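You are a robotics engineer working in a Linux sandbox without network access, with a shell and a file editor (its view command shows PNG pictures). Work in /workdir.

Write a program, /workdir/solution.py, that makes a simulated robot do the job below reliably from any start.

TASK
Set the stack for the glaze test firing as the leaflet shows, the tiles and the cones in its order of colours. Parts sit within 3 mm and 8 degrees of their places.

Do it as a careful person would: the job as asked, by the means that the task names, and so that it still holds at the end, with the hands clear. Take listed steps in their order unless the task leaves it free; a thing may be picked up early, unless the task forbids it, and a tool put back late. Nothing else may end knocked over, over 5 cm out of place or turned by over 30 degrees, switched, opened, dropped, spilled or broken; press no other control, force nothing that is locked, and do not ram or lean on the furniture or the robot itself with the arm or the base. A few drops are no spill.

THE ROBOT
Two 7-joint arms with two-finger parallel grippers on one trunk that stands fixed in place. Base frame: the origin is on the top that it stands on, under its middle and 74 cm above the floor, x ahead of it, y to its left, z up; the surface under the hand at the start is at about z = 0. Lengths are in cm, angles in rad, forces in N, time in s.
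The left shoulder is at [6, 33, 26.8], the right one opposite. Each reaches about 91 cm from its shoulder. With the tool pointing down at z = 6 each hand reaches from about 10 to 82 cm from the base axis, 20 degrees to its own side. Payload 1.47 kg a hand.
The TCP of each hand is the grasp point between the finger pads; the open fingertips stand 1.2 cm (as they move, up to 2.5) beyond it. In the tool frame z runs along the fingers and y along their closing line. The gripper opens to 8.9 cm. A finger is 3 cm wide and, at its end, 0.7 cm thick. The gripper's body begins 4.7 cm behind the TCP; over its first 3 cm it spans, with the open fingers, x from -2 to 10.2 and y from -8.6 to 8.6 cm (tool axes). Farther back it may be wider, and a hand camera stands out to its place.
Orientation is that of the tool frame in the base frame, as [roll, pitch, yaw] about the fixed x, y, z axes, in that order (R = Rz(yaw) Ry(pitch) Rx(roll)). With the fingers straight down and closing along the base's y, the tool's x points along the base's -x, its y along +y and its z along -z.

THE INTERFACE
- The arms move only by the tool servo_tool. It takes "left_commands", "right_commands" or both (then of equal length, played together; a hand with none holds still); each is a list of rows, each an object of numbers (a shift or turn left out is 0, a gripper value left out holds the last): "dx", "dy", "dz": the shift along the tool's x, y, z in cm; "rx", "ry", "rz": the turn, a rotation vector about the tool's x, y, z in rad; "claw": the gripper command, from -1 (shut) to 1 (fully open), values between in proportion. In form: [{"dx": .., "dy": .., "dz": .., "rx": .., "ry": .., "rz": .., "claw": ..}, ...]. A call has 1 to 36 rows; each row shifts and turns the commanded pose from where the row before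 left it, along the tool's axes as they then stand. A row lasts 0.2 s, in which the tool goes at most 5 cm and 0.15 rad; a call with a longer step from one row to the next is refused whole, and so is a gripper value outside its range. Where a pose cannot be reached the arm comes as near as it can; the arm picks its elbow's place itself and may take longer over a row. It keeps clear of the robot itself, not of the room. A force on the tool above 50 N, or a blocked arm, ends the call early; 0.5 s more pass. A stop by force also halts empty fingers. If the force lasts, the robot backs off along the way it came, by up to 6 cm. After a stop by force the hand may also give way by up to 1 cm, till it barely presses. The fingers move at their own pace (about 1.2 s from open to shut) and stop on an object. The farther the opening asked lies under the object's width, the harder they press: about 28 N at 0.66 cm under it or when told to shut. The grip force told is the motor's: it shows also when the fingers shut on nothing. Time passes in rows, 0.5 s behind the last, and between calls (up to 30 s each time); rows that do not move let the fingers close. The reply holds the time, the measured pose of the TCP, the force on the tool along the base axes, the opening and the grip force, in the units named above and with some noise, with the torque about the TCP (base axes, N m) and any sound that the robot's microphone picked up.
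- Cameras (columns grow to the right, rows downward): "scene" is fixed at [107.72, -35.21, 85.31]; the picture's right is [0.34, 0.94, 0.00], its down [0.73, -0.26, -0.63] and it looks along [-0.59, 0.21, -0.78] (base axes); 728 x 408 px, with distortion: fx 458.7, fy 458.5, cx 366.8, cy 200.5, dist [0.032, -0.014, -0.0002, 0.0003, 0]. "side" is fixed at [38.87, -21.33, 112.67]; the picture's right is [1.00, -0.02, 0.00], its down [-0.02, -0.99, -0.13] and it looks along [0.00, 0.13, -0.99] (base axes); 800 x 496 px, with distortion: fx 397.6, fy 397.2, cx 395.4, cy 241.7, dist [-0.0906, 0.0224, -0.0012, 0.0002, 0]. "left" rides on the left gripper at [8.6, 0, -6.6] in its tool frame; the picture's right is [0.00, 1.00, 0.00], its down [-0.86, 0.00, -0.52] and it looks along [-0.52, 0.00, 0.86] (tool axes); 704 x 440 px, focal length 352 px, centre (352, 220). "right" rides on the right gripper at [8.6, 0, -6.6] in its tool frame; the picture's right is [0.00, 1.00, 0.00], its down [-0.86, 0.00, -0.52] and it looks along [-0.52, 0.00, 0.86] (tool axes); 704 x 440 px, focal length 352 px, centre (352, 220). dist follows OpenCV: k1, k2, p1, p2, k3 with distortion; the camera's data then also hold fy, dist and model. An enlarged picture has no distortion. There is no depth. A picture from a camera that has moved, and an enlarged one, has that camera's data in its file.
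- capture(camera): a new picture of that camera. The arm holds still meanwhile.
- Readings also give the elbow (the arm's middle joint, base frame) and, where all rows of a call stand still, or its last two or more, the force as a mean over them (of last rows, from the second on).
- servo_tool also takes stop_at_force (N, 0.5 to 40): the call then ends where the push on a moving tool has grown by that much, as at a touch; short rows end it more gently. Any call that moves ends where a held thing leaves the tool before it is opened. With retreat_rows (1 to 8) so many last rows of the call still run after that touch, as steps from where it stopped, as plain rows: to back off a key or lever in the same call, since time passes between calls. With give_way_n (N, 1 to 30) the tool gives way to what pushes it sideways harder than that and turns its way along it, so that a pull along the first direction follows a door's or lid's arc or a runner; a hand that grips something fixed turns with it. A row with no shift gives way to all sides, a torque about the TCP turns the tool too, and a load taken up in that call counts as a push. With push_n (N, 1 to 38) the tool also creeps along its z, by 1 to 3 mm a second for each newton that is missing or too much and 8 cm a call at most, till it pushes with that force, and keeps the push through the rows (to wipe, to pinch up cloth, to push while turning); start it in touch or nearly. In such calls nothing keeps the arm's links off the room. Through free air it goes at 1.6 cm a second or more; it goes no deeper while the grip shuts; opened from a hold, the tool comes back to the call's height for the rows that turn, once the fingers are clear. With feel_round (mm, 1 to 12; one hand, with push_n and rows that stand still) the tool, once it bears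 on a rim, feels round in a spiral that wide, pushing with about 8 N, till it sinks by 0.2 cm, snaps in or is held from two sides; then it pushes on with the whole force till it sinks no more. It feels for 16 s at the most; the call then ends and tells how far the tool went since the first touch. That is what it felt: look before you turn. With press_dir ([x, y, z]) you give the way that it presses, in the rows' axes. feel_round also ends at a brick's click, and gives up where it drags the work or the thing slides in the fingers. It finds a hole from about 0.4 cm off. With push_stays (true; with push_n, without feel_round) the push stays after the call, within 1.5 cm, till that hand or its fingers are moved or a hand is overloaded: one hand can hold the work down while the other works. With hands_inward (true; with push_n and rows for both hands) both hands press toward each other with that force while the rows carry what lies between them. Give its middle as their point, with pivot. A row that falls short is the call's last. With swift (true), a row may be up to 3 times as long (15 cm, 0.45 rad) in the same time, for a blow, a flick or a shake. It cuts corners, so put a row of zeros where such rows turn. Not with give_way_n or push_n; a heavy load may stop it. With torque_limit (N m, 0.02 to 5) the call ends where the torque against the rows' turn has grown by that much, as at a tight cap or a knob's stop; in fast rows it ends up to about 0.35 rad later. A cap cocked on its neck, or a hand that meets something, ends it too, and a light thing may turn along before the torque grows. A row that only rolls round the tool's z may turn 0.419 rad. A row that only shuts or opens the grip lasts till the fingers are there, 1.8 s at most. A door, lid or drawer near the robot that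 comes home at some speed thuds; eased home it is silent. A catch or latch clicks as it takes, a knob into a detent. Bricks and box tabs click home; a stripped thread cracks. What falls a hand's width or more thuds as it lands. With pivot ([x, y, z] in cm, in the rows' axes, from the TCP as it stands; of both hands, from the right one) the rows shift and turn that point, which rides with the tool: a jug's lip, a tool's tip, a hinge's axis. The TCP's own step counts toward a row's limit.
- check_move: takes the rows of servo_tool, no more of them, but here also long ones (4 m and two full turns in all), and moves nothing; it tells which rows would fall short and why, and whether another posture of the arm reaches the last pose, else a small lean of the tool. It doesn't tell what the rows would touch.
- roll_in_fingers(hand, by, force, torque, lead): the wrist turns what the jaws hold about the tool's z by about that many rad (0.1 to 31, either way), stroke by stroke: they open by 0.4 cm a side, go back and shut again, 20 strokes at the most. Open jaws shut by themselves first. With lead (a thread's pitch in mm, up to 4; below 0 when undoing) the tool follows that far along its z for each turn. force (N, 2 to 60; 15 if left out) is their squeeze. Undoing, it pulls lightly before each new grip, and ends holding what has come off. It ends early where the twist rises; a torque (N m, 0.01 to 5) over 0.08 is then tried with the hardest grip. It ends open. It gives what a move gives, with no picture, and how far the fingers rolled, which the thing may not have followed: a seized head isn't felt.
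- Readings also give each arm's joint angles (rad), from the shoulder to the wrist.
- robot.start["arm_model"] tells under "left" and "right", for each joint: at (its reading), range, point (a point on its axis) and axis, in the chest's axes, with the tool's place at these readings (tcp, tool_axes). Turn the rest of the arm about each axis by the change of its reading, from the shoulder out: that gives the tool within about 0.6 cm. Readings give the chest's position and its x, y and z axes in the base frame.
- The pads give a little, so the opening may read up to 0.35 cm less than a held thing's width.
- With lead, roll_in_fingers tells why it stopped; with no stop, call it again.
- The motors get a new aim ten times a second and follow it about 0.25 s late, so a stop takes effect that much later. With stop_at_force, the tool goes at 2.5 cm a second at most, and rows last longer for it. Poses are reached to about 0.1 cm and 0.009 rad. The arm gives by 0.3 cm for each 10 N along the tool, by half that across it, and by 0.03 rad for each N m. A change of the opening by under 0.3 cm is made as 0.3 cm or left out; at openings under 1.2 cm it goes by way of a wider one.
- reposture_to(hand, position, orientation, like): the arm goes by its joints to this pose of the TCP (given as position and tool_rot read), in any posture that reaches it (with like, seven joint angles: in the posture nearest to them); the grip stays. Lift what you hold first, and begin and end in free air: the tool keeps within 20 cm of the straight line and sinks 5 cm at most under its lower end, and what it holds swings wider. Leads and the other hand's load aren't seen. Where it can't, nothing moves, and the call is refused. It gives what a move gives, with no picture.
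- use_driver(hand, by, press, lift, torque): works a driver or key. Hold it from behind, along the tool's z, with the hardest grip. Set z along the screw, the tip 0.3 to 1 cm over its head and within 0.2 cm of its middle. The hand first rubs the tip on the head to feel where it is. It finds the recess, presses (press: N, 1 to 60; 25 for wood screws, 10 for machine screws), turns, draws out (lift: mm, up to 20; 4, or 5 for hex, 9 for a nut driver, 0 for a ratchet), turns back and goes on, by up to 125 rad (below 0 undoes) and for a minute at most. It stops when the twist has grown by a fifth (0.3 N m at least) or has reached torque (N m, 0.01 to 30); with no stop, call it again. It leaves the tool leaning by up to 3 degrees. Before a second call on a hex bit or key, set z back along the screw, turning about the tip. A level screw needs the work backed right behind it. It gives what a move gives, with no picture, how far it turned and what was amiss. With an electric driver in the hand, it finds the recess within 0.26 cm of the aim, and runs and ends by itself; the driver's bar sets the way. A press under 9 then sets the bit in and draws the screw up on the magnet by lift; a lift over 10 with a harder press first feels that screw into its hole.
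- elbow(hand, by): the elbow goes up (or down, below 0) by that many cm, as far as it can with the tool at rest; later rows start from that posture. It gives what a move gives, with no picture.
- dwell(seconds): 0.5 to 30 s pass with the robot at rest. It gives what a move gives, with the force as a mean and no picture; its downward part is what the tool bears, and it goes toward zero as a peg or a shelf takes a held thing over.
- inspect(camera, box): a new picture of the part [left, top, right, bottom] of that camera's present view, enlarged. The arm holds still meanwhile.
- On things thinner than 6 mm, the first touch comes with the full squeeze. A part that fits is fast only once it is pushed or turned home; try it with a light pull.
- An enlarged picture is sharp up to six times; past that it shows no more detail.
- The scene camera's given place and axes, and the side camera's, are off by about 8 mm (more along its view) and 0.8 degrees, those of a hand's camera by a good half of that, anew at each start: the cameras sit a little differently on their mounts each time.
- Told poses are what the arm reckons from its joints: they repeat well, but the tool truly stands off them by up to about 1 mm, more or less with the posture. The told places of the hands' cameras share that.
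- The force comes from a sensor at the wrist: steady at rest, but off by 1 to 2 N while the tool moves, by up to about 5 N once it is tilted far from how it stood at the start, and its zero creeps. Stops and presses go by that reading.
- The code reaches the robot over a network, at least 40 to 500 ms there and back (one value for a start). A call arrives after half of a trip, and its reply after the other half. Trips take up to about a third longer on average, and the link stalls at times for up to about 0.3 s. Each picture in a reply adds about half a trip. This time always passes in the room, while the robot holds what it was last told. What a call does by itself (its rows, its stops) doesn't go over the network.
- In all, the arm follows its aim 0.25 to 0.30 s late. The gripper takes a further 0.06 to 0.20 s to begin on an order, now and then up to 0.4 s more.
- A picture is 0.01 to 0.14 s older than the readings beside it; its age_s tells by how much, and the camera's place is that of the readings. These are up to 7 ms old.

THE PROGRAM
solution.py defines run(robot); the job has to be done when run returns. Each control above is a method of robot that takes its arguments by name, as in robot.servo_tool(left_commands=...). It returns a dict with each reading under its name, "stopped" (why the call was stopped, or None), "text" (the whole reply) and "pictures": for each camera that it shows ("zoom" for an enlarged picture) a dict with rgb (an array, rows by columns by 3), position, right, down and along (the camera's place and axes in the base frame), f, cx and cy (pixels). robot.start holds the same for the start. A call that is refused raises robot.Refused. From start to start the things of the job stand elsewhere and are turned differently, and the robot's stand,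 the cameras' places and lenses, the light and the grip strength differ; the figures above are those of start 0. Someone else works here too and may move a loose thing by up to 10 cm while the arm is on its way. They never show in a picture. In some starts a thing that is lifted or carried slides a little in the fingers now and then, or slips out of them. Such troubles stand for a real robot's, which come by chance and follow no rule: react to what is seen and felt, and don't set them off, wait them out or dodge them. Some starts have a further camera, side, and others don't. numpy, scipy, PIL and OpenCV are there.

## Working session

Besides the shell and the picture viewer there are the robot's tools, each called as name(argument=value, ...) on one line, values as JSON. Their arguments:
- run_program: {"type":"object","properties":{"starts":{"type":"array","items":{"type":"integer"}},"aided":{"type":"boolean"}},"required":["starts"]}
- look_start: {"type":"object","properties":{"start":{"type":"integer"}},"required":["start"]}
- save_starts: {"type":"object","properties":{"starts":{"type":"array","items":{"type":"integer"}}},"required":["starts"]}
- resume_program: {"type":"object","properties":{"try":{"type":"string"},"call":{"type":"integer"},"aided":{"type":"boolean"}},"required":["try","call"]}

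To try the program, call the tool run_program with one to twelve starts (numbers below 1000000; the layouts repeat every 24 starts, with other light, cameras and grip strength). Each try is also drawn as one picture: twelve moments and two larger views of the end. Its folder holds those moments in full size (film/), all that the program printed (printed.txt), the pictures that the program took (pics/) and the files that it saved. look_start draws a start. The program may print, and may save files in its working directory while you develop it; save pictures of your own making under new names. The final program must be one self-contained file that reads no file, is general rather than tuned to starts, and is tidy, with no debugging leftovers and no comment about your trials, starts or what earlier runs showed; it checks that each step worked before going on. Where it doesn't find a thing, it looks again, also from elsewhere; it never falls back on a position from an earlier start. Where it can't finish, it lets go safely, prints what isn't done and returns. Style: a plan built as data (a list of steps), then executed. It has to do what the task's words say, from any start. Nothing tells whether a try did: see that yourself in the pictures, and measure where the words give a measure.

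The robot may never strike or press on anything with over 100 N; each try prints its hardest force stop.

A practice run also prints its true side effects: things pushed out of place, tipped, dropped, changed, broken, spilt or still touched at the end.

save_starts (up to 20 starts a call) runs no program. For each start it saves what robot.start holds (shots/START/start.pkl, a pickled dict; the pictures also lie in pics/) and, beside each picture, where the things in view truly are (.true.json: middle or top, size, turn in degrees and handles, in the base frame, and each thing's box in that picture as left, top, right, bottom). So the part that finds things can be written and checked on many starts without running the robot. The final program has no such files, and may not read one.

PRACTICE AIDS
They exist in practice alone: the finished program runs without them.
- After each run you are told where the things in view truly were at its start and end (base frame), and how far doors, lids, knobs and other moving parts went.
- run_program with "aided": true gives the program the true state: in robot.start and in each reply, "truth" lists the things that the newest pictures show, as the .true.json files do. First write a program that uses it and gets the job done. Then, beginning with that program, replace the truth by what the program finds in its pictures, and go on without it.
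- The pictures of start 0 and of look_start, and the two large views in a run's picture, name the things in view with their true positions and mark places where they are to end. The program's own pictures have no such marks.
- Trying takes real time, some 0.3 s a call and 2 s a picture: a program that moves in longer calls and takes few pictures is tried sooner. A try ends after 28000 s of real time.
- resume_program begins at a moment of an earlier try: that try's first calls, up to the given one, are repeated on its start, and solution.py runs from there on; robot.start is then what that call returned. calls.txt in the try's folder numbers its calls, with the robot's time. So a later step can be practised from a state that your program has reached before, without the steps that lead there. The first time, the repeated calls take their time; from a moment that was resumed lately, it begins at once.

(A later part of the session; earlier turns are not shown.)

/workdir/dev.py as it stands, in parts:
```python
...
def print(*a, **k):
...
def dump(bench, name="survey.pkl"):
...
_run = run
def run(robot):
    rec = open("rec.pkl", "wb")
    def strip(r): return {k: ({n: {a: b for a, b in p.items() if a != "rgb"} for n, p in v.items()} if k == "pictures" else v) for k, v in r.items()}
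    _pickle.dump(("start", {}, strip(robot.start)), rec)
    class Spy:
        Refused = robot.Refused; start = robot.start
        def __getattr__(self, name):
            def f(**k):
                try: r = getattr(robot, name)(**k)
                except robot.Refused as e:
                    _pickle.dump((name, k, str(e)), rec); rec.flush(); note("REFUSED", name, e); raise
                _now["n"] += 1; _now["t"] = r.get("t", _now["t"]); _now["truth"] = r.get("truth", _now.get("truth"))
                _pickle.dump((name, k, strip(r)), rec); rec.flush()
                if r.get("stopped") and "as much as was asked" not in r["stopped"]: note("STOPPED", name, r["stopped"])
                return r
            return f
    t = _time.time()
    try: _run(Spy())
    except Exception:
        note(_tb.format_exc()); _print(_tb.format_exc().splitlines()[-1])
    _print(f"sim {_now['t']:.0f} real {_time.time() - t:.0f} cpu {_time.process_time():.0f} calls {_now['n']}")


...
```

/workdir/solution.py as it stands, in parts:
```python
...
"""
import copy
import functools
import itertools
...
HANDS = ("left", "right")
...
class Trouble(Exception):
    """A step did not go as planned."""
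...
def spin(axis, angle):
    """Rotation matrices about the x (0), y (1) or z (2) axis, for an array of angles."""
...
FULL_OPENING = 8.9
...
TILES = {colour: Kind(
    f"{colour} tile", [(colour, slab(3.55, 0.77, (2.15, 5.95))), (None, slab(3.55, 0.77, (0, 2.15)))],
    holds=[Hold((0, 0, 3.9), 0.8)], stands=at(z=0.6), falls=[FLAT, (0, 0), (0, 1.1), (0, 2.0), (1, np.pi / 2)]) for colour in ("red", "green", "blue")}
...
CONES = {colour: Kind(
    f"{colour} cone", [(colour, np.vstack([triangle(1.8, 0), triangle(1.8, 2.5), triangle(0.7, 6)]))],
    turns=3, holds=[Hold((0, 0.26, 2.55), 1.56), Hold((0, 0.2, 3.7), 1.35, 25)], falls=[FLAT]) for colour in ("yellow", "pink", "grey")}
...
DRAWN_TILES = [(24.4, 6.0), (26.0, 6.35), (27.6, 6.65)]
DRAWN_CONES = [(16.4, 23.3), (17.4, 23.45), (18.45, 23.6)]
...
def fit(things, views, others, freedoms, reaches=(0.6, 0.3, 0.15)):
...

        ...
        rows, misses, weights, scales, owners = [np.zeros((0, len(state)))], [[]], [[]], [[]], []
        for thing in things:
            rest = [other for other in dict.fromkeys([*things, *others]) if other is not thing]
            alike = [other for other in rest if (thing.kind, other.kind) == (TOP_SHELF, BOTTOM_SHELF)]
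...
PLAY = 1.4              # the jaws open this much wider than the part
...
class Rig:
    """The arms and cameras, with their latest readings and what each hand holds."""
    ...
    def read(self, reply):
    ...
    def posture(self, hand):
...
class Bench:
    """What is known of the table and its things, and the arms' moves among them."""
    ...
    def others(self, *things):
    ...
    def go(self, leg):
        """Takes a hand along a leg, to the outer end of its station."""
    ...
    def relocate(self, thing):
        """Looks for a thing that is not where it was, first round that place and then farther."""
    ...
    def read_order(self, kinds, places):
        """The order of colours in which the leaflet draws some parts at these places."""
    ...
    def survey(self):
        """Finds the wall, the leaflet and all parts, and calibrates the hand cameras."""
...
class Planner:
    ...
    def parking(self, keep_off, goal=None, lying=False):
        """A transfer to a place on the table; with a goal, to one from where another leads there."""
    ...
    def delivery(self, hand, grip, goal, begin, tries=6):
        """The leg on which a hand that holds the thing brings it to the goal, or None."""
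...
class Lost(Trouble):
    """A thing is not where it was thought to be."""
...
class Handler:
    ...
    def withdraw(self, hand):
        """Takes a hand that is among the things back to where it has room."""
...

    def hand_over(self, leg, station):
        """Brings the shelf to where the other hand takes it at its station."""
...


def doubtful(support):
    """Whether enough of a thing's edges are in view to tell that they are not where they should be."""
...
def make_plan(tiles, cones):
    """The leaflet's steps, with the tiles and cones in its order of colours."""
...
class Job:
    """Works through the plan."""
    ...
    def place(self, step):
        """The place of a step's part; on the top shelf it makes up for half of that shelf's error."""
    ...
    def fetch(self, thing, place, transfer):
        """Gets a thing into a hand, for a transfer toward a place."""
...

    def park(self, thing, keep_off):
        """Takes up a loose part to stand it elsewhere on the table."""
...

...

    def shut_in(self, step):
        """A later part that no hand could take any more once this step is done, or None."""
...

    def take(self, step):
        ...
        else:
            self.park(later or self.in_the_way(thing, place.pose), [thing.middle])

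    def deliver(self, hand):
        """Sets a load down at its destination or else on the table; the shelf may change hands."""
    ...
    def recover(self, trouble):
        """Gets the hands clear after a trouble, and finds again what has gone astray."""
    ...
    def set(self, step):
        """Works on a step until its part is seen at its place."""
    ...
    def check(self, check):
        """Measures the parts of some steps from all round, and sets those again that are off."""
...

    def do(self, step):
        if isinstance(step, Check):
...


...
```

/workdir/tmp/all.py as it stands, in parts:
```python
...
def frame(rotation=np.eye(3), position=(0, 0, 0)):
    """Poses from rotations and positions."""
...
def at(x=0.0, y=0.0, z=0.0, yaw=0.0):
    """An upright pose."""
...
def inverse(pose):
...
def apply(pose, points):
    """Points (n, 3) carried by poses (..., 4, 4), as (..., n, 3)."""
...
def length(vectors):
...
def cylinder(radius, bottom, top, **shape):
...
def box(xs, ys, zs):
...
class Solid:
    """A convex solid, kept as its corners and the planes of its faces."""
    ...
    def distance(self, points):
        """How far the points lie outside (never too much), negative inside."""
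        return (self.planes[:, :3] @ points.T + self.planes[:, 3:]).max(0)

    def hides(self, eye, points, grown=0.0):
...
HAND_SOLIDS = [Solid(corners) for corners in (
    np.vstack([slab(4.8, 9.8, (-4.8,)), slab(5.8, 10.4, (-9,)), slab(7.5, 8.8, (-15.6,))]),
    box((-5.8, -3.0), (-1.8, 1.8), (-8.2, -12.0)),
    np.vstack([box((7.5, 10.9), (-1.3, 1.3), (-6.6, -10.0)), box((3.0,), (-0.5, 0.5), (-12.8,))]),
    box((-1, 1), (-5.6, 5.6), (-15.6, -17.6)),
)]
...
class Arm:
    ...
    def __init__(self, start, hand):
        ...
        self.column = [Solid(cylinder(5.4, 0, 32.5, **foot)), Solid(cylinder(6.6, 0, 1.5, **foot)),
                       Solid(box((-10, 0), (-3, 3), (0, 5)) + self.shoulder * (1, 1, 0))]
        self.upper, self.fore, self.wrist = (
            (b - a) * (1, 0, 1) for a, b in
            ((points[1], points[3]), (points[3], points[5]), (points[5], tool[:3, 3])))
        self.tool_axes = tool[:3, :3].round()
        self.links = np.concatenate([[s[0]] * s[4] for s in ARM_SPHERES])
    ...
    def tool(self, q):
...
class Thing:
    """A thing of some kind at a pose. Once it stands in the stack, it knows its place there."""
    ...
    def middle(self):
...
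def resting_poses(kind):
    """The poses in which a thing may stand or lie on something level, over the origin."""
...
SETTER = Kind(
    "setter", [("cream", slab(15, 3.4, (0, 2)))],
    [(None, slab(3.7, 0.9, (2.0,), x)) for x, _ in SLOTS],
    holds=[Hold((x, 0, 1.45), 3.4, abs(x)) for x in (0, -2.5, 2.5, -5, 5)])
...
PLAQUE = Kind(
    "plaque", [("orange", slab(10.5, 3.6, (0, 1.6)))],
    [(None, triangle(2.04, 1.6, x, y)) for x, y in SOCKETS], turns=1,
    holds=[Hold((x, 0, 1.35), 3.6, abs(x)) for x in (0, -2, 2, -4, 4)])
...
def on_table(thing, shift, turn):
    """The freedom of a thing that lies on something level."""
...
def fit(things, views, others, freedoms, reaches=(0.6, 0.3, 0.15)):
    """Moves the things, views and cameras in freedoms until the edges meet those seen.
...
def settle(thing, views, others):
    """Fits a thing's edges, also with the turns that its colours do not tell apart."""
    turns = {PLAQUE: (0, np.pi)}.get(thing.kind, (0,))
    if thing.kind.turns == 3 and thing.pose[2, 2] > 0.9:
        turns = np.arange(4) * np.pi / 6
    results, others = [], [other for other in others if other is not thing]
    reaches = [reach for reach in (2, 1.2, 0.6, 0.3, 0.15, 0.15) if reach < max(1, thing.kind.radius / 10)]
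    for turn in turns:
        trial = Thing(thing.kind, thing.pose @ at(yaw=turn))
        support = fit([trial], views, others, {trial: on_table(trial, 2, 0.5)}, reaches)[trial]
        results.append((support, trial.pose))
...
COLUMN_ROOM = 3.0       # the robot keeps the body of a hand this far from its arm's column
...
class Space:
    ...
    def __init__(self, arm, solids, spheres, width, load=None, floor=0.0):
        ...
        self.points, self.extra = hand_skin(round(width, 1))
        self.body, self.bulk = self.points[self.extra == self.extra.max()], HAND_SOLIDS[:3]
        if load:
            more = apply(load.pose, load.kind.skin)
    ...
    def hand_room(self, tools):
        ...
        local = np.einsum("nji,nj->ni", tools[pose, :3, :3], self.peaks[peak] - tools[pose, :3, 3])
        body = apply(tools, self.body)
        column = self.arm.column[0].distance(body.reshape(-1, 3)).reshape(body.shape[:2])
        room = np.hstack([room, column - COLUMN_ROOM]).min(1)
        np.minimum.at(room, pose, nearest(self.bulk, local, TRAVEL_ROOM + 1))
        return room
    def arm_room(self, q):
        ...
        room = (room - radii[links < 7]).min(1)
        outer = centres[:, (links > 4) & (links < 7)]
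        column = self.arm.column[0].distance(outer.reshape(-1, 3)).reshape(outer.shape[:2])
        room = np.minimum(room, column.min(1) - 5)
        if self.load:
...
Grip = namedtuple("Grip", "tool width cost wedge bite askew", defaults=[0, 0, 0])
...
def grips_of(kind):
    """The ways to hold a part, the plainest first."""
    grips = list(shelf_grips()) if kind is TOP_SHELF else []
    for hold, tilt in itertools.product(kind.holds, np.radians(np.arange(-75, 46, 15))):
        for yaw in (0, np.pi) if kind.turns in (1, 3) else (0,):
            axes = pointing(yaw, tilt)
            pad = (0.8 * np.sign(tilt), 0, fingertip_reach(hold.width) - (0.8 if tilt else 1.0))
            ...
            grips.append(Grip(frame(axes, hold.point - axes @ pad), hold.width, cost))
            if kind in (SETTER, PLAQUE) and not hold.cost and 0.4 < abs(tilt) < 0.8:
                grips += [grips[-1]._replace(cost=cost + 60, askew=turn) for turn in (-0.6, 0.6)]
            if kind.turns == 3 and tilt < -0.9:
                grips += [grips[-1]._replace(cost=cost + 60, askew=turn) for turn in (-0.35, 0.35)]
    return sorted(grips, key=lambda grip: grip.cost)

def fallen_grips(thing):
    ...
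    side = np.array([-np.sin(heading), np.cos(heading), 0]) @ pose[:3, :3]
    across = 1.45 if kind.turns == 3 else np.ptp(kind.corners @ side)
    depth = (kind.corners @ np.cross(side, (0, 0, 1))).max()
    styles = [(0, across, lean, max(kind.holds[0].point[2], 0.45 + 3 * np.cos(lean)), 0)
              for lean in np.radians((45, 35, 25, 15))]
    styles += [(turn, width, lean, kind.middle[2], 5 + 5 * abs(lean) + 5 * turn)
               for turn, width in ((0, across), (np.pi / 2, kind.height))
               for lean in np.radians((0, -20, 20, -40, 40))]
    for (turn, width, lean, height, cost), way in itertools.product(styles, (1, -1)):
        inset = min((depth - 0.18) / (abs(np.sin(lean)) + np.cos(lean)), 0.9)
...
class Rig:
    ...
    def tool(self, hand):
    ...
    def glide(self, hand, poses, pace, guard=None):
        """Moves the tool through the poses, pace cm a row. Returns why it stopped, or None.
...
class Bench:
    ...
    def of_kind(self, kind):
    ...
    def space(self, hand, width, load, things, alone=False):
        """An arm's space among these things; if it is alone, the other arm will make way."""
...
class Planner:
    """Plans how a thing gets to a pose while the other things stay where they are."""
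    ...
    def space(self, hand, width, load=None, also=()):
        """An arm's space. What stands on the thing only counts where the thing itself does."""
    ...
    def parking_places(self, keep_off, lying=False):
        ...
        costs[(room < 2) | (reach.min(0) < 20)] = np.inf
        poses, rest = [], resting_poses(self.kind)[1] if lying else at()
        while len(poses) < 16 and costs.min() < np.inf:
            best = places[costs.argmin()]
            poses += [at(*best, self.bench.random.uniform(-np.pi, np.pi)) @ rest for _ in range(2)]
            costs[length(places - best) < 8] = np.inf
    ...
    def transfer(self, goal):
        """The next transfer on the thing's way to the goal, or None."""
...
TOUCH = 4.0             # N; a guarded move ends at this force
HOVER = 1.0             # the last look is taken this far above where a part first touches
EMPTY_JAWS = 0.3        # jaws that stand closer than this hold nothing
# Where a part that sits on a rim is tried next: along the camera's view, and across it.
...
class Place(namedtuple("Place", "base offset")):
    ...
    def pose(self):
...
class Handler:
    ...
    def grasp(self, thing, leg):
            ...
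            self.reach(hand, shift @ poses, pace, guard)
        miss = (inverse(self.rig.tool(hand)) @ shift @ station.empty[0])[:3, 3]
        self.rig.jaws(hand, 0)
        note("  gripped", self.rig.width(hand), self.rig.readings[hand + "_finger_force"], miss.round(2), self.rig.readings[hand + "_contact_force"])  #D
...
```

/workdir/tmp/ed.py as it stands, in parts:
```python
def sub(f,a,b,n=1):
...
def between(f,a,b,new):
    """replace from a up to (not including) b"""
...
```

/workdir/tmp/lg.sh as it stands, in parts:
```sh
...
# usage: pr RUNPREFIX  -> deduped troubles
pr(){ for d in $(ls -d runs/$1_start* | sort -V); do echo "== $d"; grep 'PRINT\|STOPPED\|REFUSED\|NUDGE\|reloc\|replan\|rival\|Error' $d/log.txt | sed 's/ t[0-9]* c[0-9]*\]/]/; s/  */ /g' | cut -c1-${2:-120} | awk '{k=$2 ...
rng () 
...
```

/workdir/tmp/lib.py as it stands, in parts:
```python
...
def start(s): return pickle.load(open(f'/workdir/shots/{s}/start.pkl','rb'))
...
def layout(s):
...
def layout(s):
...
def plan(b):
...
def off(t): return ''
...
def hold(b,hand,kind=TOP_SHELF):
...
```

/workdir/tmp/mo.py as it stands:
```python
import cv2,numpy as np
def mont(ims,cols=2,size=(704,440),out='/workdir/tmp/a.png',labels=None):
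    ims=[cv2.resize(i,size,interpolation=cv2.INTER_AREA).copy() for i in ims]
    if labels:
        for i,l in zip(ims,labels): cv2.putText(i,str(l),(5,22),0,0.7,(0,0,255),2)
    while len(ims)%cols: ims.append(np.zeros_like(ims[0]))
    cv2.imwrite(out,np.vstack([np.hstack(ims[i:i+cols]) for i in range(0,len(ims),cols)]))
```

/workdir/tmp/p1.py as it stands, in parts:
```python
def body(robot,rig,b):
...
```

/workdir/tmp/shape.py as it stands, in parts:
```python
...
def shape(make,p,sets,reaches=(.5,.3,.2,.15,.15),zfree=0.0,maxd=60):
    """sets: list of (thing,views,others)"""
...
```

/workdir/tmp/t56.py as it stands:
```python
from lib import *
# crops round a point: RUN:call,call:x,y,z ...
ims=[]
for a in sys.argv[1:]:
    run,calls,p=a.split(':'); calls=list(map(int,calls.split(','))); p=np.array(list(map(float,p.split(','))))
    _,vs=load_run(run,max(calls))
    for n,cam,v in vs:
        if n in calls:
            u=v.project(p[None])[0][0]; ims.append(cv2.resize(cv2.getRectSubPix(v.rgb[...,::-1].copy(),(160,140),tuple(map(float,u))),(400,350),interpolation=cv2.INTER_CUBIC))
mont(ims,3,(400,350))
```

```bash
cd /workdir/tmp && cat ed.py && cp -r ../src /tmp/src_022 && cat > e1.py <<'EOF'
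from ed import *
sub('20','''                       Solid(box((-10, 0), (-3, 3), (0, 5)) + self.shoulder * (1, 1, 0))]
''','''                       Solid(box((-10, 0), (-3, 3), (0, 5)) + self.shoulder * (1, 1, 0))]
        # The robot keeps the fingers out of this oval round the arm's foot.
        self.shield = Solid(np.vstack([cylinder(6.45, 0, 15, corners=16) + self.shoulder * (1, 1, 0) + (x, 0, 0)
                                       for x in (1.6, -5)]))
''')
sub('50','''        self.body, self.bulk = self.points[self.extra == self.extra.max()], HAND_SOLIDS[:3]
''','''        self.body, self.fingers = (self.points[(self.extra > 0.3) == body] for body in (True, False))
        self.bulk = HAND_SOLIDS[:3]
''')
sub('50','''        body = apply(tools, self.body)
        column = self.arm.column[0].distance(body.reshape(-1, 3)).reshape(body.shape[:2])
        room = np.hstack([room, column - COLUMN_ROOM]).min(1)
''','''        column = self.arm.column[0].distance(apply(tools, self.body)) - COLUMN_ROOM
        shield = self.arm.shield.distance(apply(tools, self.fingers)) - 4 * self.extra[:len(self.fingers)]
        room = np.hstack([room, column, shield]).min(1)
''')
sub('50','''        outer = centres[:, (links > 4) & (links < 7)]
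        column = self.arm.column[0].distance(outer.reshape(-1, 3)).reshape(outer.shape[:2])
''','''        column = self.arm.column[0].distance(centres[:, (links > 4) & (links < 7)])
''')
sub('10','''        return (self.planes[:, :3] @ points.T + self.planes[:, 3:]).max(0)
''','''        return (self.planes[:, :3] @ points.reshape(-1, 3).T + self.planes[:, 3:]).max(0).reshape(points.shape[:-1])
''')
sub('55','''            if kind in (SETTER, PLAQUE) and not hold.cost and 0.4 < abs(tilt) < 0.8:
                grips += [grips[-1]._replace(cost=cost + 60, askew=turn) for turn in (-0.6, 0.6)]
            if kind.turns == 3 and tilt < -0.9:
                grips += [grips[-1]._replace(cost=cost + 60, askew=turn) for turn in (-0.35, 0.35)]
''','''            if kind in (SETTER, PLAQUE):
                turns = (-0.6, 0.6) * bool(not hold.cost and 0.4 < abs(tilt) < 0.8)
            else:
                turns = (-0.35, 0.35) * bool(kind.turns == 3 and tilt < -0.9)
            grips += [grips[-1]._replace(cost=cost + 60, askew=turn) for turn in turns]
            if not kind.turns and 0.4 < abs(tilt) < 0.8:
                short = hold.point - axes @ np.multiply(pad, (-1, 1, 1))
                grips.append(Grip(frame(axes, short), hold.width, cost + 20))
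''')
sub('55','''    """The ways to hold a part, the plainest first."""
''','''    """The ways to hold a part, the plainest first.

    Tilted jaws take it with the pads' lower corners, or with the upper ones so as to stay short of it.
    """
''')
sub('55','''    across = 1.45 if kind.turns == 3 else np.ptp(kind.corners @ side)
    depth = (kind.corners @ np.cross(side, (0, 0, 1))).max()
    styles = [(0, across, lean, max(kind.holds[0].point[2], 0.45 + 3 * np.cos(lean)), 0)
              for lean in np.radians((45, 35, 25, 15))]
    styles += [(turn, width, lean, kind.middle[2], 5 + 5 * abs(lean) + 5 * turn)
               for turn, width in ((0, across), (np.pi / 2, kind.height))
               for lean in np.radians((0, -20, 20, -40, 40))]
''','''    across, top = np.ptp(kind.corners @ side), kind.patches[0][1][:, 2].max()
    depth = (kind.corners @ np.cross(side, (0, 0, 1))).max()
    middles = [(np.pi / 2, kind.height)] + [(0, across)] * (kind.turns != 3)
    if kind.turns == 3:     # only its raised tip leaves the pads room to get past the sloping faces
        across = 1.05
    styles = [(0, across, lean, max(top - 1.1, 0.45 + 3 * np.cos(lean)), 0) for lean in np.radians((45, 35, 25, 15))]
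    styles += [(turn, width, lean, kind.middle[2], 5 + 5 * abs(lean) + 5 * turn)
               for turn, width in middles for lean in np.radians((0, -20, 20, -40, 40))]
''')
sub('45','''    turns = {PLAQUE: (0, np.pi)}.get(thing.kind, (0,))
    if thing.kind.turns == 3 and thing.pose[2, 2] > 0.9:
        turns = np.arange(4) * np.pi / 6
''','''    turns = np.arange(4) * np.pi / 6 if thing.kind.turns == 3 else (0,)
    if thing.kind is PLAQUE or thing.pose[2, 2] < 0.9:
        turns = (0, np.pi)
    pivot = at(*apply(thing.pose, thing.kind.patches[0][1]).mean(0))
''')
sub('45','''        trial = Thing(thing.kind, thing.pose @ at(yaw=turn))
        support = fit([trial], views, others, {trial: on_table(trial, 2, 0.5)}''','''        trial = Thing(thing.kind, pivot @ at(yaw=turn) @ inverse(pivot) @ thing.pose)
        support = fit([trial], views, others, {trial: on_table(trial, 2, 0.5)}''')
sub('75','''        poses, rest = [], resting_poses(self.kind)[1] if lying else at()
''','''        poses, rests = [], [pose for pose in resting_poses(self.kind) if abs(pose[2, 2]) < 0.1] if lying else [at()]
''')
sub('75','''@ rest for _ in range(2)]''','''@ rest for rest in (rests * 2)[:2]]''')
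sub('80','''        miss = (inverse(self.rig.tool(hand)) @ shift @ station.empty[0])[:3, 3]
''','''        if thing.kind.turns == 3 and thing.pose[2, 2] < 0.9:
            self.rig.glide(hand, [at(z=-DIP) @ shift @ station.empty[0]], 0.1, 2 * TOUCH)
        miss = (inverse(self.rig.tool(hand)) @ shift @ station.empty[0])[:3, 3]
''')
sub('80','''EMPTY_JAWS = ''','''DIP = 0.18              # the fingers go this much lower, right down to the table, for a lying cone
EMPTY_JAWS = ''')
EOF
python e1.py && python - <<'EOF'
import sys; sys.argv=['x']
from lib import *
D=pickle.load(open('col2.pkl','rb')); b=layout(1); arm=b.rig.arms['left']; out=[]
for d in D:
    sp=b.space('left',d['w'],None,[],alone=True); T=d['T'].copy(); T[:3,3]+=arm.shoulder*(1,1,0); sp.floor=-9
    out.append(sp.hand_room(T[None])[0])
print(np.percentile(out,[0,10,25,50,75,90,97,100]))
EOF
```

```text
def sub(f,a,b,n=1):
    f='/workdir/src/'+[x for x in __import__('os').listdir('/workdir/src') if x.startswith(f)][0]
    s=open(f).read(); assert s.count(a)==n,(f,a[:60],s.count(a)); open(f,'w').write(s.replace(a,b))
def between(f,a,b,new):
    """replace from a up to (not including) b"""
    f='/workdir/src/'+[x for x in __import__('os').listdir('/workdir/src') if x.startswith(f)][0]
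    s=open(f).read(); assert s.count(a)==1,(a,s.count(a)); i=s.index(a); j=s.index(b,i+1) if b else len(s); open(f,'w').write(s[:i]+new+s[j:])
[-3.518 -2.665 -1.154 -0.192  0.102  0.186  0.28   0.483]
```

```bash
cd /workdir/tmp && sed -i 's/cylinder(6.45, 0, 15/cylinder(6.55, 0, 15/' ../src/20_arm.py && cat t42.py par.sh && cat > t58.py <<'EOF'
from lib import *
def note(*a): pass
for s in map(int,sys.argv[1:]):
    b=layout(s); done=[]
    for k,goal in plan(b):
        th=min([t for t in b.of_kind(k) if t not in done],key=lambda t:length(t.middle-goal[:3,3])); done.append(th)
        r=min(length((th.middle-a.shoulder)[:2]) for a in b.rig.arms.values())
        if r<14:
            t=time.time(); pl=Planner(b,th); tr=pl.transfer(goal)
            print(s,k.name,th.middle.round(1),round(r,1),tr and (tr.leg.hand,round(tr.leg.station.cost),round(tr.leg.station.grip.cost),np.allclose(tr.goal,goal),np.degrees(np.arccos(-tr.leg.station.empty[0][2,2])).round(),pl.space(tr.leg.hand,tr.leg.station.opening,None,[th]).hand_room(tr.leg.station.empty).round(2)),round(time.time()-t),flush=True)
        th.pose=goal
EOF
(python t58.py 0 1 2 3 4 5 6 7 8 9 10 > o1.txt & python t58.py 11 12 13 14 15 16 17 18 19 20 21 23 > o2.txt; wait; cat o1.txt o2.txt)
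```

```text
# plan every step on layouts
from lib import *
for s in map(int,sys.argv[1:]):
    b=layout(s);done=[];row=[];t0=time.time()
    for k,goal in plan(b):
        th=min([t for t in b.of_kind(k) if t not in done],key=lambda t:length(t.middle-goal[:3,3]));done.append(th)
        if k is not TOP_SHELF:
            p=Planner(b,th);r=p.reachable();o=p.options(th.pose,goal)
            row.append(k.name[:3]+('' if r else '!')+':'+(f'{o[0].cost:.0f}' if o else '--'))
        th.pose=goal
    print(s,' '.join(row),f'{time.time()-t0:.0f}s',flush=True)
par () 
{ 
    ( python $1 0 1 2 3 4 5 6 7 8 9 10 11 > tmp/o1.txt 2>&1 & python $1 12 13 14 15 16 17 18 19 20 21 23 > tmp/o2.txt 2>&1;
    wait );
    cat tmp/o1.txt tmp/o2.txt
}
1 extension [ 8.3 41.1  1.4] 8.4 ('left', 40, 27, True, 30.0, array([0.41, 0.48, 2.22, 2.6 ])) 7
1 grey cone [ 17.6 -34.5   3. ] 11.6 ('right', 11, 9, True, 60.0, array([0.59, 0.72, 1.13, 2.6 ])) 3
2 prop [13.6 22.6  2.9] 12.9 ('left', 8, 3, True, 30.0, array([0.7 , 0.73, 2.32, 2.6 ])) 3
2 extension [13.7 42.7  1.4] 12.4 ('left', 9, 6, True, 45.0, array([0.56, 0.7 , 2.6 , 2.6 ])) 5
2 yellow cone [  6.5 -21.6   3. ] 11.4 ('right', 12, 3, True, 30.0, array([0.54, 0.76, 1.13, 2.6 ])) 1
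2 grey cone [ 17.3 -35.6   3. ] 11.6 ('right', 11, 9, True, 60.0, array([0.59, 0.72, 1.13, 2.6 ])) 3
5 prop [11.7 22.9  2.9] 11.6 ('left', 7, 6, True, 45.0, array([0.71, 0.71, 2.43, 2.6 ])) 3
6 extension [ 6.5 23.5  1.4] 9.5 ('left', 13, 3, True, 30.0, array([0.57, 0.57, 2.27, 2.6 ])) 4
7 extension [ 7.6 22.5  1.4] 10.6 ('left', 12, 3, True, 30.0, array([0.61, 0.73, 2.6 , 2.6 ])) 5
10 prop [11.  22.7  2.9] 11.5 ('left', 13, 3, True, 30.0, array([0.71, 0.73, 2.32, 2.6 ])) 6
11 extension [19.7 33.2  1.4] 13.7 ('left', 9, 6, True, 45.0, array([0.56, 0.7 , 2.6 , 2.6 ])) 8
11 extension [12.5 40.   1.4] 9.6 ('left', 38, 27, True, 30.0, array([0.32, 0.32, 2.07, 2.6 ])) 5
11 pink cone [  8.3 -19.3   3. ] 13.9 ('right', 18, 2, True, 15.0, array([0.72, 0.86, 1.48, 2.6 ])) 3
12 prop [19.5 32.7  2.9] 13.4 ('left', 11, 3, True, 30.0, array([0.27, 0.69, 2.32, 2.6 ])) 4
12 yellow cone [ 12.2 -40.6   3. ] 9.8 ('right', 12, 9, True, 60.0, array([0.46, 0.46, 1.13, 2.6 ])) 2
15 yellow cone [ 16.3 -39.2   3. ] 12.1 ('right', 11, 3, True, 30.0, array([0.54, 0.76, 1.13, 2.6 ])) 2
20 prop [13.4 43.   2.9] 12.4 ('left', 9, 3, True, 30.0, array([0.71, 0.73, 2.32, 2.6 ])) 4
20 extension [17.2 30.7  1.4] 11.4 ('left', 12, 3, True, 30.0, array([0.6 , 0.6 , 2.07, 2.6 ])) 5
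21 setter [  2.3 -19.9   1. ] 13.7 ('right', 24, 8, True, 30.0, array([0.25, 0.25, 1.34, 2.52])) 5
21 cup [ 8.9 19.6  2.7] 13.7 ('left', 9, 3, True, 30.0, array([0.67, 0.73, 2.5 , 2.6 ])) 3
```

```bash
cd /workdir/tmp && cat > e2.py <<'EOF'
from ed import *
between('99','    def park(self','    def shut_in','''    def park(self, things, keep_off):
        """Takes up the first of some loose parts that can be stood elsewhere on the table."""
        for thing in things:
            transfer = Planner(self.bench, thing).parking([keep_off, self.shelf.middle])
            if transfer:
                return self.fetch(thing, None, transfer)
        raise Trouble("no way to make room")

    def in_the_way(self, thing, goal):
        """The loose parts near a thing and its goal; first, the one that keeps a hand from bringing it there."""
        loose = [part for part in self.parts.values() if not part.place and part not in (thing, self.shelf)]
        loose.sort(key=lambda part: length(part.middle - [thing.middle, goal[:3, 3]]).min())
        for count in range(1, 5):
            if Planner(self.bench, thing, self.bench.others(thing, *loose[:count])).transfer(goal):
                return sorted(loose[:4], key=lambda part: part not in loose[count - 1:count])
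        raise Trouble(f"no way to reach the {thing.kind.name}")

''')
sub('99','''            self.park(later or self.in_the_way(thing, place.pose), [thing.middle])
''','''            self.park([later] if later else self.in_the_way(thing, place.pose), thing.middle)
''')
between('99','        for thing in things:\n            if doubtful','    def do(self','''        for step, thing in zip(check.steps, things):
            if doubtful(supports[thing]):
                self.recover(Lost(thing, "is not seen at its place"))
        for step in check.steps:
            self.set(step)

    def let_go(self):
        """Sets down what the hands hold, and takes them clear of all things."""
        self.destination = None
        for hand in HANDS:
            with contextlib.suppress(Trouble):
                if self.rig.loads[hand]:
                    self.deliver(hand)
            with contextlib.suppress(Trouble):
                if self.rig.loads[hand]:
                    self.handler.lower(hand)
                self.handler.withdraw(hand)

''')
sub('80','''    def hand_over(self''','''    def lower(self, hand):
        """Lowers a load just where it is, until something bears it, and lets go."""
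        tool = self.rig.tool(hand)
        self.rig.glide(hand, [at(z=-tool[2, 3]) @ tool], 0.4, TOUCH)
        self.let_go(hand, min(self.rig.width(hand) + PLAY, FULL_OPENING))

    def hand_over(self''')
between('99','def run(robot):',None,'''def run(robot):
    bench = Bench(Rig(robot))
    try:
        bench.survey()
        plan = make_plan(bench.read_order(TILES, DRAWN_TILES), bench.read_order(CONES, DRAWN_CONES))
    except Trouble as trouble:
        print(f"Nothing is set: {trouble}.")
        return
    dump(bench)  #D
    job = Job(bench, plan)
    for number, step in enumerate(plan):
        try:
            job.do(step)
        except (Stuck, Trouble) as failure:
            job.let_go()
            print(f"Stopped: {failure}. Not done: {', '.join(step.name for step in plan[number:])}.")
            return
        dump(bench, f"after_{step.name}.pkl")  #D
    print("The stack is set as the leaflet shows it.")
''')
sub('00','import copy\n','import contextlib\nimport copy\n')
EOF
python e2.py && cat > p_cone.py <<'EOF'
_fg=fallen_grips
VAR={'H':4.9}
def fallen_grips(thing):
    kind=thing.kind; old=kind.patches
    kind.patches=[(old[0][0],old[0][1]*(1,1,(VAR['H']+1.1)/6))]
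    g=_fg(thing); kind.patches=old
    return [x._replace(width=1.8-(VAR['H']-2.5)*1.1/3.5) if x.width<2 else x for x in g]
def run(robot):
    global DIP
    b=Bench(Rig(robot)); b.survey(); dump(b); job=Job(b,make_plan(list(TILES.values()),list(CONES.values()))); rig=b.rig
    V=[(4.9,.18),(4.9,.05),(5.4,.18),(4.2,.25),(4.9,.3)]; k=int(abs(robot.start['left_position'][0])*1e3)
    cones=sorted((b.of_kind(c)[0] for c in CONES.values()),key=lambda t:abs(t.middle[0]-38)); cone=cones[0]
    for trial in range(10):
        VAR['H'],DIP=V[(trial+k)%len(V)]
        try:
            if cone.pose[2,2]>0.9:
                tr=Planner(b,cone).parking([job.shelf.middle]); job.fetch(cone,None,tr); hand=tr.leg.hand
                if not rig.loads[hand]: continue
                leg=Planner(b,cone).delivery(hand,job.grip,tr.goal,rig.posture(hand)); b.go(leg)
                T=leg.station.loaded[0]; rig.glide(hand,[at(z=3)@T@frame(spin(1,0.0)),at(z=3)@T@frame(spin(0,0.35))],1.5)
                job.handler.let_go(hand,5); rig.glide(hand,[at(z=9)@T],2); b.relocate(cone)
                if cone.pose[2,2]>0.9: note('TRIAL stood'); continue
            b.shunned=[]
            tr=Planner(b,cone).transfer(job.shelf.pose); job.fetch(cone,None,tr); hand=tr.leg.hand; w=rig.width(hand)
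            if not rig.loads[hand]: continue
            job.deliver(hand)
            note('TRIAL',VAR['H'],DIP,'OK',round(job.grip.cost,1),w,cone.pose[2,2].round(1),off(cone))
        except Trouble as t:
            note('TRIAL',VAR['H'],DIP,'FAIL',str(t)[:90]); job.recover(t)
            for h in HANDS:
                if rig.loads[h]: job.destination=None; job.deliver(h)
EOF
cat > mk.py <<'EOF'
import glob,sys
s=''.join(open(f).read() for f in sorted(glob.glob('/workdir/src/*.py')))+open(sys.argv[1]).read()+open('/workdir/dev.py').read()
open('/workdir/solution.py','w').write(s); compile(s,'s','exec')
EOF
python mk.py p_cone.py
python - <<'EOF'
import sys; sys.argv=['x']
from lib import *
def note(*a): pass
b=layout(1); c=b.of_kind(CONES['pink'])[0]; c.pose=at(45,-50,0,1.)@resting_poses(c.kind)[1]; tr=Planner(b,c).transfer(at(30,0)); print(tr.goal[:3,3],tr.leg.station.grip.width,tr.leg.station.cost)
EOF
```

```text
[ 50. -52.   0.] 1.05 5.297452782547126
```

run_program(starts=[41,28,33,26], aided=true)

```text
start 41: the program ran to its end; ended at 453 s after 246 calls; force stops 0; side effects: none; picture: runs/024_start41/film.png
truly, at the start (base frame, cm): marked bottom shelf middle [34.2, -3.4, 0.8], turned -175.0 degrees; spigot prop middle [15.6, -14.0, 3.0], turned -15.0 degrees; prop extension middle [51.3, 35.6, 1.4], turned 160.0 degrees; spigot prop middle [20.1, 19.7, 3.0], turned -105.0 degrees; prop extension middle [19.4, 11.5, 1.4], turned -112.0 degrees; spigot prop middle [26.6, 40.5, 3.0], turned -160.0 degrees; prop extension middle [31.3, 29.8, 1.4], turned 91.0 degrees; slotted tile setter middle [38.1, 20.3, 1.0], turned -77.0 degrees; blue trial tile middle [46.3, 17.9, 3.6], turned -86.0 degrees; green trial tile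 middle [46.7, 12.1, 3.6], turned -86.0 degrees; red trial tile middle [45.9, 23.7, 3.6], turned -86.0 degrees; thin top shelf middle [37.5, -31.5, 3.3], turned -90.0 degrees; cone plaque middle [32.8, -52.3, 0.8], turned -156.0 degrees; yellow witness cone middle [4.8, -17.1, 3.0], turned 105.0 degrees; pink witness cone middle [32.7, -16.6, 3.0], turned 106.0 degrees; grey witness cone middle [22.4, -21.5, 3.0], turned -174.0 degrees
truly, at the end (base frame, cm): marked bottom shelf middle [34.2, -3.4, 0.8], turned -175.0 degrees; spigot prop middle [15.6, -14.0, 3.0], turned -15.0 degrees; prop extension middle [51.3, 35.6, 1.4], turned 160.0 degrees; spigot prop middle [20.1, 19.7, 3.0], turned -105.0 degrees; prop extension middle [19.4, 11.5, 1.4], turned -112.0 degrees; spigot prop middle [26.6, 40.5, 3.0], turned -160.0 degrees; prop extension middle [31.3, 29.8, 1.4], turned 91.0 degrees; slotted tile setter middle [38.1, 20.3, 1.0], turned -77.0 degrees; blue trial tile middle [46.3, 17.9, 3.6], turned -86.0 degrees; green trial tile middle [46.7, 12.1, 3.6], turned -86.0 degrees; red trial tile middle [45.9, 23.7, 3.6], turned -86.0 degrees; thin top shelf middle [37.5, -31.5, 3.3], turned -90.0 degrees; cone plaque middle [32.8, -52.3, 0.8], turned -156.0 degrees; yellow witness cone middle [4.8, -17.1, 3.0], turned 105.0 degrees; pink witness cone middle [57.0, -33.4, 0.4], turned -95.0 degrees; grey witness cone middle [22.4, -21.5, 3.0], turned -174.0 degrees
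sim 452 real 748 cpu 74 calls 246

start 28: the program ran to its end; ended at 469 s after 276 calls; force stops 0; side effects: none; picture: runs/024_start28/film.png
truly, at the start (base frame, cm): marked bottom shelf middle [29.7, -18.4, 0.8], turned -92.0 degrees; spigot prop middle [15.1, -13.9, 3.0], turned 110.0 degrees; prop extension middle [43.1, -29.4, 1.4], turned 49.0 degrees; spigot prop middle [9.6, -6.5, 3.0], turned -91.0 degrees; prop extension middle [43.7, 23.1, 1.4], turned -54.0 degrees; spigot prop middle [58.7, 9.3, 3.0], turned 84.0 degrees; prop extension middle [36.9, 21.1, 1.4], turned 165.0 degrees; slotted tile setter middle [31.2, 5.6, 1.0], turned -129.0 degrees; blue trial tile middle [44.7, 9.4, 3.6], turned -96.0 degrees; green trial tile middle [44.2, 3.7, 3.6], turned -96.0 degrees; red trial tile middle [45.3, 15.2, 3.6], turned -96.0 degrees; thin top shelf middle [37.4, -46.1, 3.3], turned -102.0 degrees; cone plaque middle [20.3, -38.4, 0.8], turned -53.0 degrees; yellow witness cone middle [35.9, -62.5, 3.0], turned -22.0 degrees; pink witness cone middle [10.3, -18.8, 3.0], turned 50.0 degrees; grey witness cone middle [10.7, -58.2, 3.0], turned 150.0 degrees
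truly, at the end (base frame, cm): marked bottom shelf middle [29.7, -18.4, 0.8], turned -92.0 degrees; spigot prop middle [15.1, -13.9, 3.0], turned 110.0 degrees; prop extension middle [43.1, -29.4, 1.4], turned 49.0 degrees; spigot prop middle [9.6, -6.5, 3.0], turned -91.0 degrees; prop extension middle [43.7, 23.1, 1.4], turned -54.0 degrees; spigot prop middle [58.7, 9.3, 3.0], turned 84.0 degrees; prop extension middle [36.9, 21.1, 1.4], turned 165.0 degrees; slotted tile setter middle [31.2, 5.6, 1.0], turned -129.0 degrees; blue trial tile middle [44.7, 9.4, 3.6], turned -96.0 degrees; green trial tile middle [44.2, 3.7, 3.6], turned -96.0 degrees; red trial tile middle [45.3, 15.2, 3.6], turned -96.0 degrees; thin top shelf middle [37.4, -46.1, 3.3], turned -102.0 degrees; cone plaque middle [20.3, -38.4, 0.8], turned -53.0 degrees; yellow witness cone middle [45.3, 37.9, 3.0], turned -104.0 degrees; pink witness cone middle [10.3, -18.8, 3.0], turned 50.0 degrees; grey witness cone middle [10.7, -58.2, 3.0], turned 150.0 degrees
sim 469 real 842 cpu 68 calls 276

start 33: the program ran to its end; ended at 333 s after 194 calls; force stops 0; side effects: none; picture: runs/024_start33/film.png
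truly, at the start (base frame, cm): marked bottom shelf middle [57.7, 3.7, 0.8], turned 0.0 degrees; spigot prop middle [20.3, 5.3, 3.0], turned 29.0 degrees; prop extension middle [36.1, 29.0, 1.4], turned -68.0 degrees; spigot prop middle [34.0, -20.7, 3.0], turned 168.0 degrees; prop extension middle [49.0, -15.0, 1.4], turned -140.0 degrees; spigot prop middle [24.1, -4.6, 3.0], turned -41.0 degrees; prop extension middle [53.4, -24.0, 1.4], turned 101.0 degrees; slotted tile setter middle [35.8, -1.7, 1.0], turned -18.0 degrees; blue trial tile middle [31.1, 15.8, 3.6], turned 3.0 degrees; green trial tile middle [36.9, 16.1, 3.6], turned 3.0 degrees; red trial tile middle [25.3, 15.5, 3.6], turned 3.0 degrees; thin top shelf middle [84.4, 8.2, 3.3], turned -5.0 degrees; cone plaque middle [81.2, -15.3, 0.8], turned 114.0 degrees; yellow witness cone middle [79.4, -6.3, 3.0], turned 28.0 degrees; pink witness cone middle [61.5, -19.0, 3.0], turned 2.0 degrees; grey witness cone middle [74.2, -14.3, 3.0], turned -32.0 degrees
truly, at the end (base frame, cm): marked bottom shelf middle [57.7, 3.7, 0.8], turned 0.0 degrees; spigot prop middle [20.3, 5.3, 3.0], turned 29.0 degrees; prop extension middle [36.1, 29.0, 1.4], turned -68.0 degrees; spigot prop middle [34.0, -20.7, 3.0], turned 168.0 degrees; prop extension middle [49.0, -15.0, 1.4], turned -140.0 degrees; spigot prop middle [24.1, -4.6, 3.0], turned -41.0 degrees; prop extension middle [53.4, -24.0, 1.4], turned 101.0 degrees; slotted tile setter middle [35.8, -1.7, 1.0], turned -18.0 degrees; blue trial tile middle [31.1, 15.8, 3.6], turned 3.0 degrees; green trial tile middle [36.9, 16.1, 3.6], turned 3.0 degrees; red trial tile middle [25.3, 15.5, 3.6], turned 3.0 degrees; thin top shelf middle [84.4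, 8.2, 3.3], turned -5.0 degrees; cone plaque middle [81.2, -15.3, 0.8], turned 114.0 degrees; yellow witness cone middle [79.4, -6.3, 3.0], turned 28.0 degrees; pink witness cone middle [37.4, -15.9, 0.4], turned 164.0 degrees; grey witness cone middle [74.2, -14.3, 3.0], turned -32.0 degrees
AttributeError: 'NoneType' object has no attribute 'leg'
sim 333 real 572 cpu 60 calls 194

start 26: the program ran to its end; ended at 477 s after 270 calls; force stops 0; side effects: none; picture: runs/024_start26/film.png
truly, at the start (base frame, cm): marked bottom shelf middle [26.9, 2.2, 0.8], turned -6.0 degrees; spigot prop middle [13.6, 22.5, 3.0], turned -160.0 degrees; prop extension middle [43.6, -4.2, 1.4], turned 50.0 degrees; spigot prop middle [53.4, 39.5, 3.0], turned -112.0 degrees; prop extension middle [13.7, 42.6, 1.4], turned -83.0 degrees; spigot prop middle [35.2, 36.0, 3.0], turned 149.0 degrees; prop extension middle [9.1, 12.8, 1.4], turned 74.0 degrees; slotted tile setter middle [35.1, 23.1, 1.0], turned -87.0 degrees; blue trial tile middle [43.5, 21.4, 3.6], turned -88.0 degrees; green trial tile middle [43.7, 15.6, 3.6], turned -88.0 degrees; red trial tile middle [43.3, 27.2, 3.6], turned -88.0 degrees; thin top shelf middle [37.0, -27.3, 3.3], turned -94.0 degrees; cone plaque middle [20.9, -15.0, 0.8], turned -47.0 degrees; yellow witness cone middle [6.6, -21.8, 3.0], turned -157.0 degrees; pink witness cone middle [29.9, -44.4, 3.0], turned -29.0 degrees; grey witness cone middle [17.0, -35.6, 3.0], turned 90.0 degrees
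truly, at the end (base frame, cm): marked bottom shelf middle [26.9, 2.2, 0.8], turned -6.0 degrees; spigot prop middle [13.6, 22.5, 3.0], turned -160.0 degrees; prop extension middle [43.6, -4.2, 1.4], turned 50.0 degrees; spigot prop middle [53.4, 39.5, 3.0], turned -112.0 degrees; prop extension middle [13.7, 42.6, 1.4], turned -83.0 degrees; spigot prop middle [35.2, 36.0, 3.0], turned 149.0 degrees; prop extension middle [9.1, 12.8, 1.4], turned 74.0 degrees; slotted tile setter middle [35.1, 23.1, 1.0], turned -87.0 degrees; blue trial tile middle [43.5, 21.4, 3.6], turned -88.0 degrees; green trial tile middle [43.7, 15.6, 3.6], turned -88.0 degrees; red trial tile middle [43.3, 27.2, 3.6], turned -88.0 degrees; thin top shelf middle [37.0, -27.3, 3.3], turned -94.0 degrees; cone plaque middle [20.9, -15.0, 0.8], turned -47.0 degrees; yellow witness cone middle [6.6, -21.8, 3.0], turned -157.0 degrees; pink witness cone middle [38.8, -51.6, 3.0], turned -7.0 degrees; grey witness cone middle [17.0, -35.6, 3.0], turned 90.0 degrees
sim 477 real 856 cpu 96 calls 269
```

```bash
cd /workdir && for s in 41 28 33 26; do echo == $s; grep 'TRIAL\|gripped\|STEP' runs/024_start$s/log.txt | sed 's/ t[0-9]* c[0-9]*\]/]/; s/  */ /g' | awk '/STEP/{st=$5" "$6" "$NF} /gripped/{g=$3" "$4" F"$(NF-2)$(NF-1)$NF} /TRIAL/{print substr($0,1,95), "|", st, g}'; done
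```

```text
== 41
[62] TRIAL stood | right 3 0.] 1.57 26.1 F[0.1,0.1,-0.1]
[81] TRIAL stood | right 4 0.] 1.57 26.0 F[0.2,0.2,0.1]
[100] TRIAL stood | right 4 0.] 1.57 26.1 F[0.2,0.4,0.1]
[119] TRIAL stood | right 4 0.] 1.57 25.8 F[0.3,0.2,0.1]
[148] TRIAL 4.9 0.3 FAIL the right hand was stopped: stopped in row 4 (right hand): the held th | right 7 0.] 0.8 25.4 F[0.2,0.2,4.4]
[166] TRIAL 4.9 0.18 FAIL the right hand was stopped: stopped in row 5 (right hand): the held t | right 6 0.] 0.7 25.3 F[-0.2,0.6,4.0]
[186] TRIAL 4.9 0.05 FAIL the pink cone is not gripped as planned | right 6 0.] 4.9 0.05 Fgrippedasplanned
[204] TRIAL 5.4 0.18 FAIL the pink cone is not gripped as planned | right 7 0.] 5.4 0.18 Fgrippedasplanned
[221] TRIAL 4.2 0.25 FAIL the pink cone is not gripped as planned | right 5 ] 4.2 0.25 Fgrippedasplanned
[237] TRIAL 4.9 0.3 FAIL the right hand was stopped: stopped in row 4 (right hand): the held th | right 6 0.] 0.7 25.7 F[-0.5,0.0,3.8]
== 28
[63] TRIAL stood | right 3 0.] 1.56 28.5 F[0.3,-0.2,0.2]
[83] TRIAL stood | right 4 0.] 1.56 27.6 F[0.4,-0.1,0.4]
[103] TRIAL stood | left 3 0.] 1.56 27.4 F[0.5,0.5,0.1]
[122] TRIAL stood | left 5 0.] 1.56 28.1 F[0.6,0.1,0.2]
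[141] TRIAL stood | left 5 0.] 1.56 28.1 F[0.6,0.0,0.1]
[161] TRIAL stood | left 4 0.] 1.56 27.5 F[0.2,0.5,0.5]
[180] TRIAL stood | left 4 0.] 1.56 28.1 F[0.3,0.4,0.6]
[219] TRIAL 5.4 0.18 OK 0 0.84 1.0 ERR[-0.04 -0.04 0. ] -0.9 | left 6 0.] 0.84 27.6 F[0.7,-0.5,-0.7]
[257] TRIAL 4.2 0.25 OK 0 0.4 0.0 ERR[ 0.03 -0.06 -0.01] -59.6 | left 19 ] 1.04 27.9 F[-0.2,0.2,3.4]
[276] TRIAL 4.9 0.3 OK 0 1.04 1.0 ERR[-0.04 -0.05 0. ] -0.6 | left 6 0.] 1.04 27.7 F[0.0,-0.1,3.3]
== 33
[65] TRIAL 4.9 0.18 FAIL the right hand was stopped: stopped in row 4 (right hand): the held th | right 7 0.] 0.71 27.5 F[-1.4,-1.3,4.1]
[85] TRIAL 4.9 0.05 FAIL the pink cone is not gripped as planned | right 7 0.] 4.9 0.05 Fgrippedasplanned
[103] TRIAL 5.4 0.18 FAIL the pink cone is not gripped as planned | right 7 0.] 5.4 0.18 Fgrippedasplanned
[120] TRIAL 4.2 0.25 FAIL the right arm was stopped: stopped (right hand): the held thing left  | right 9 0.] 1.27 28.2 F[-0.9,-0.7,0.1]
[149] TRIAL 4.9 0.3 OK 12.9 6.01 0.0 ERR[-0.04 0.01 -0.01] -59.9 | right 19 ] 6.01 26.5 F[-1.6,-1.7,5.8]
[159] TRIAL 4.9 0.18 FAIL the right hand was stopped: stopped in row 5 (right hand): the held t | right 8 0.] 0.6 27.2 F[-0.8,-0.3,3.4]
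[187] TRIAL 4.9 0.05 FAIL the pink cone has slipped out of the fingers | left 10 0.] 0.99 27.6 F[-0.3,-0.5,0.0]
== 26
[57] TRIAL stood | right 3 0.] 1.56 27.8 F[-0.4,-0.1,-0.1]
[76] TRIAL stood | right 5 0.] 1.56 27.8 F[0.0,0.0,-0.1]
[95] TRIAL stood | right 5 0.] 1.56 27.6 F[0.0,0.1,-0.2]
[114] TRIAL stood | right 4 0.] 1.56 27.8 F[0.5,0.1,-0.4]
[133] TRIAL stood | right 4 0.] 1.56 28.4 F[0.2,0.1,0.1]
[152] TRIAL stood | right 5 0.] 1.56 27.8 F[0.0,0.2,-0.4]
[190] TRIAL 4.9 0.05 OK 0 0.97 1.0 ERR[-0.19 -0.08 0. ] -0.7 | right 6 0.] 0.97 27.8 F[1.9,1.0,-1.4]
[209] TRIAL stood | right 4 0.] 1.56 27.9 F[0.8,0.6,-1.0]
[249] TRIAL 4.2 0.25 OK 0 1.23 1.0 ERR[0.06 0.03 0. ] 0.6 | right 13 0.] 1.23 27.7 F[0.8,0.5,0.0]
[269] TRIAL stood | right 4 0.] 1.56 28.0 F[0.7,0.0,-1.2]
```

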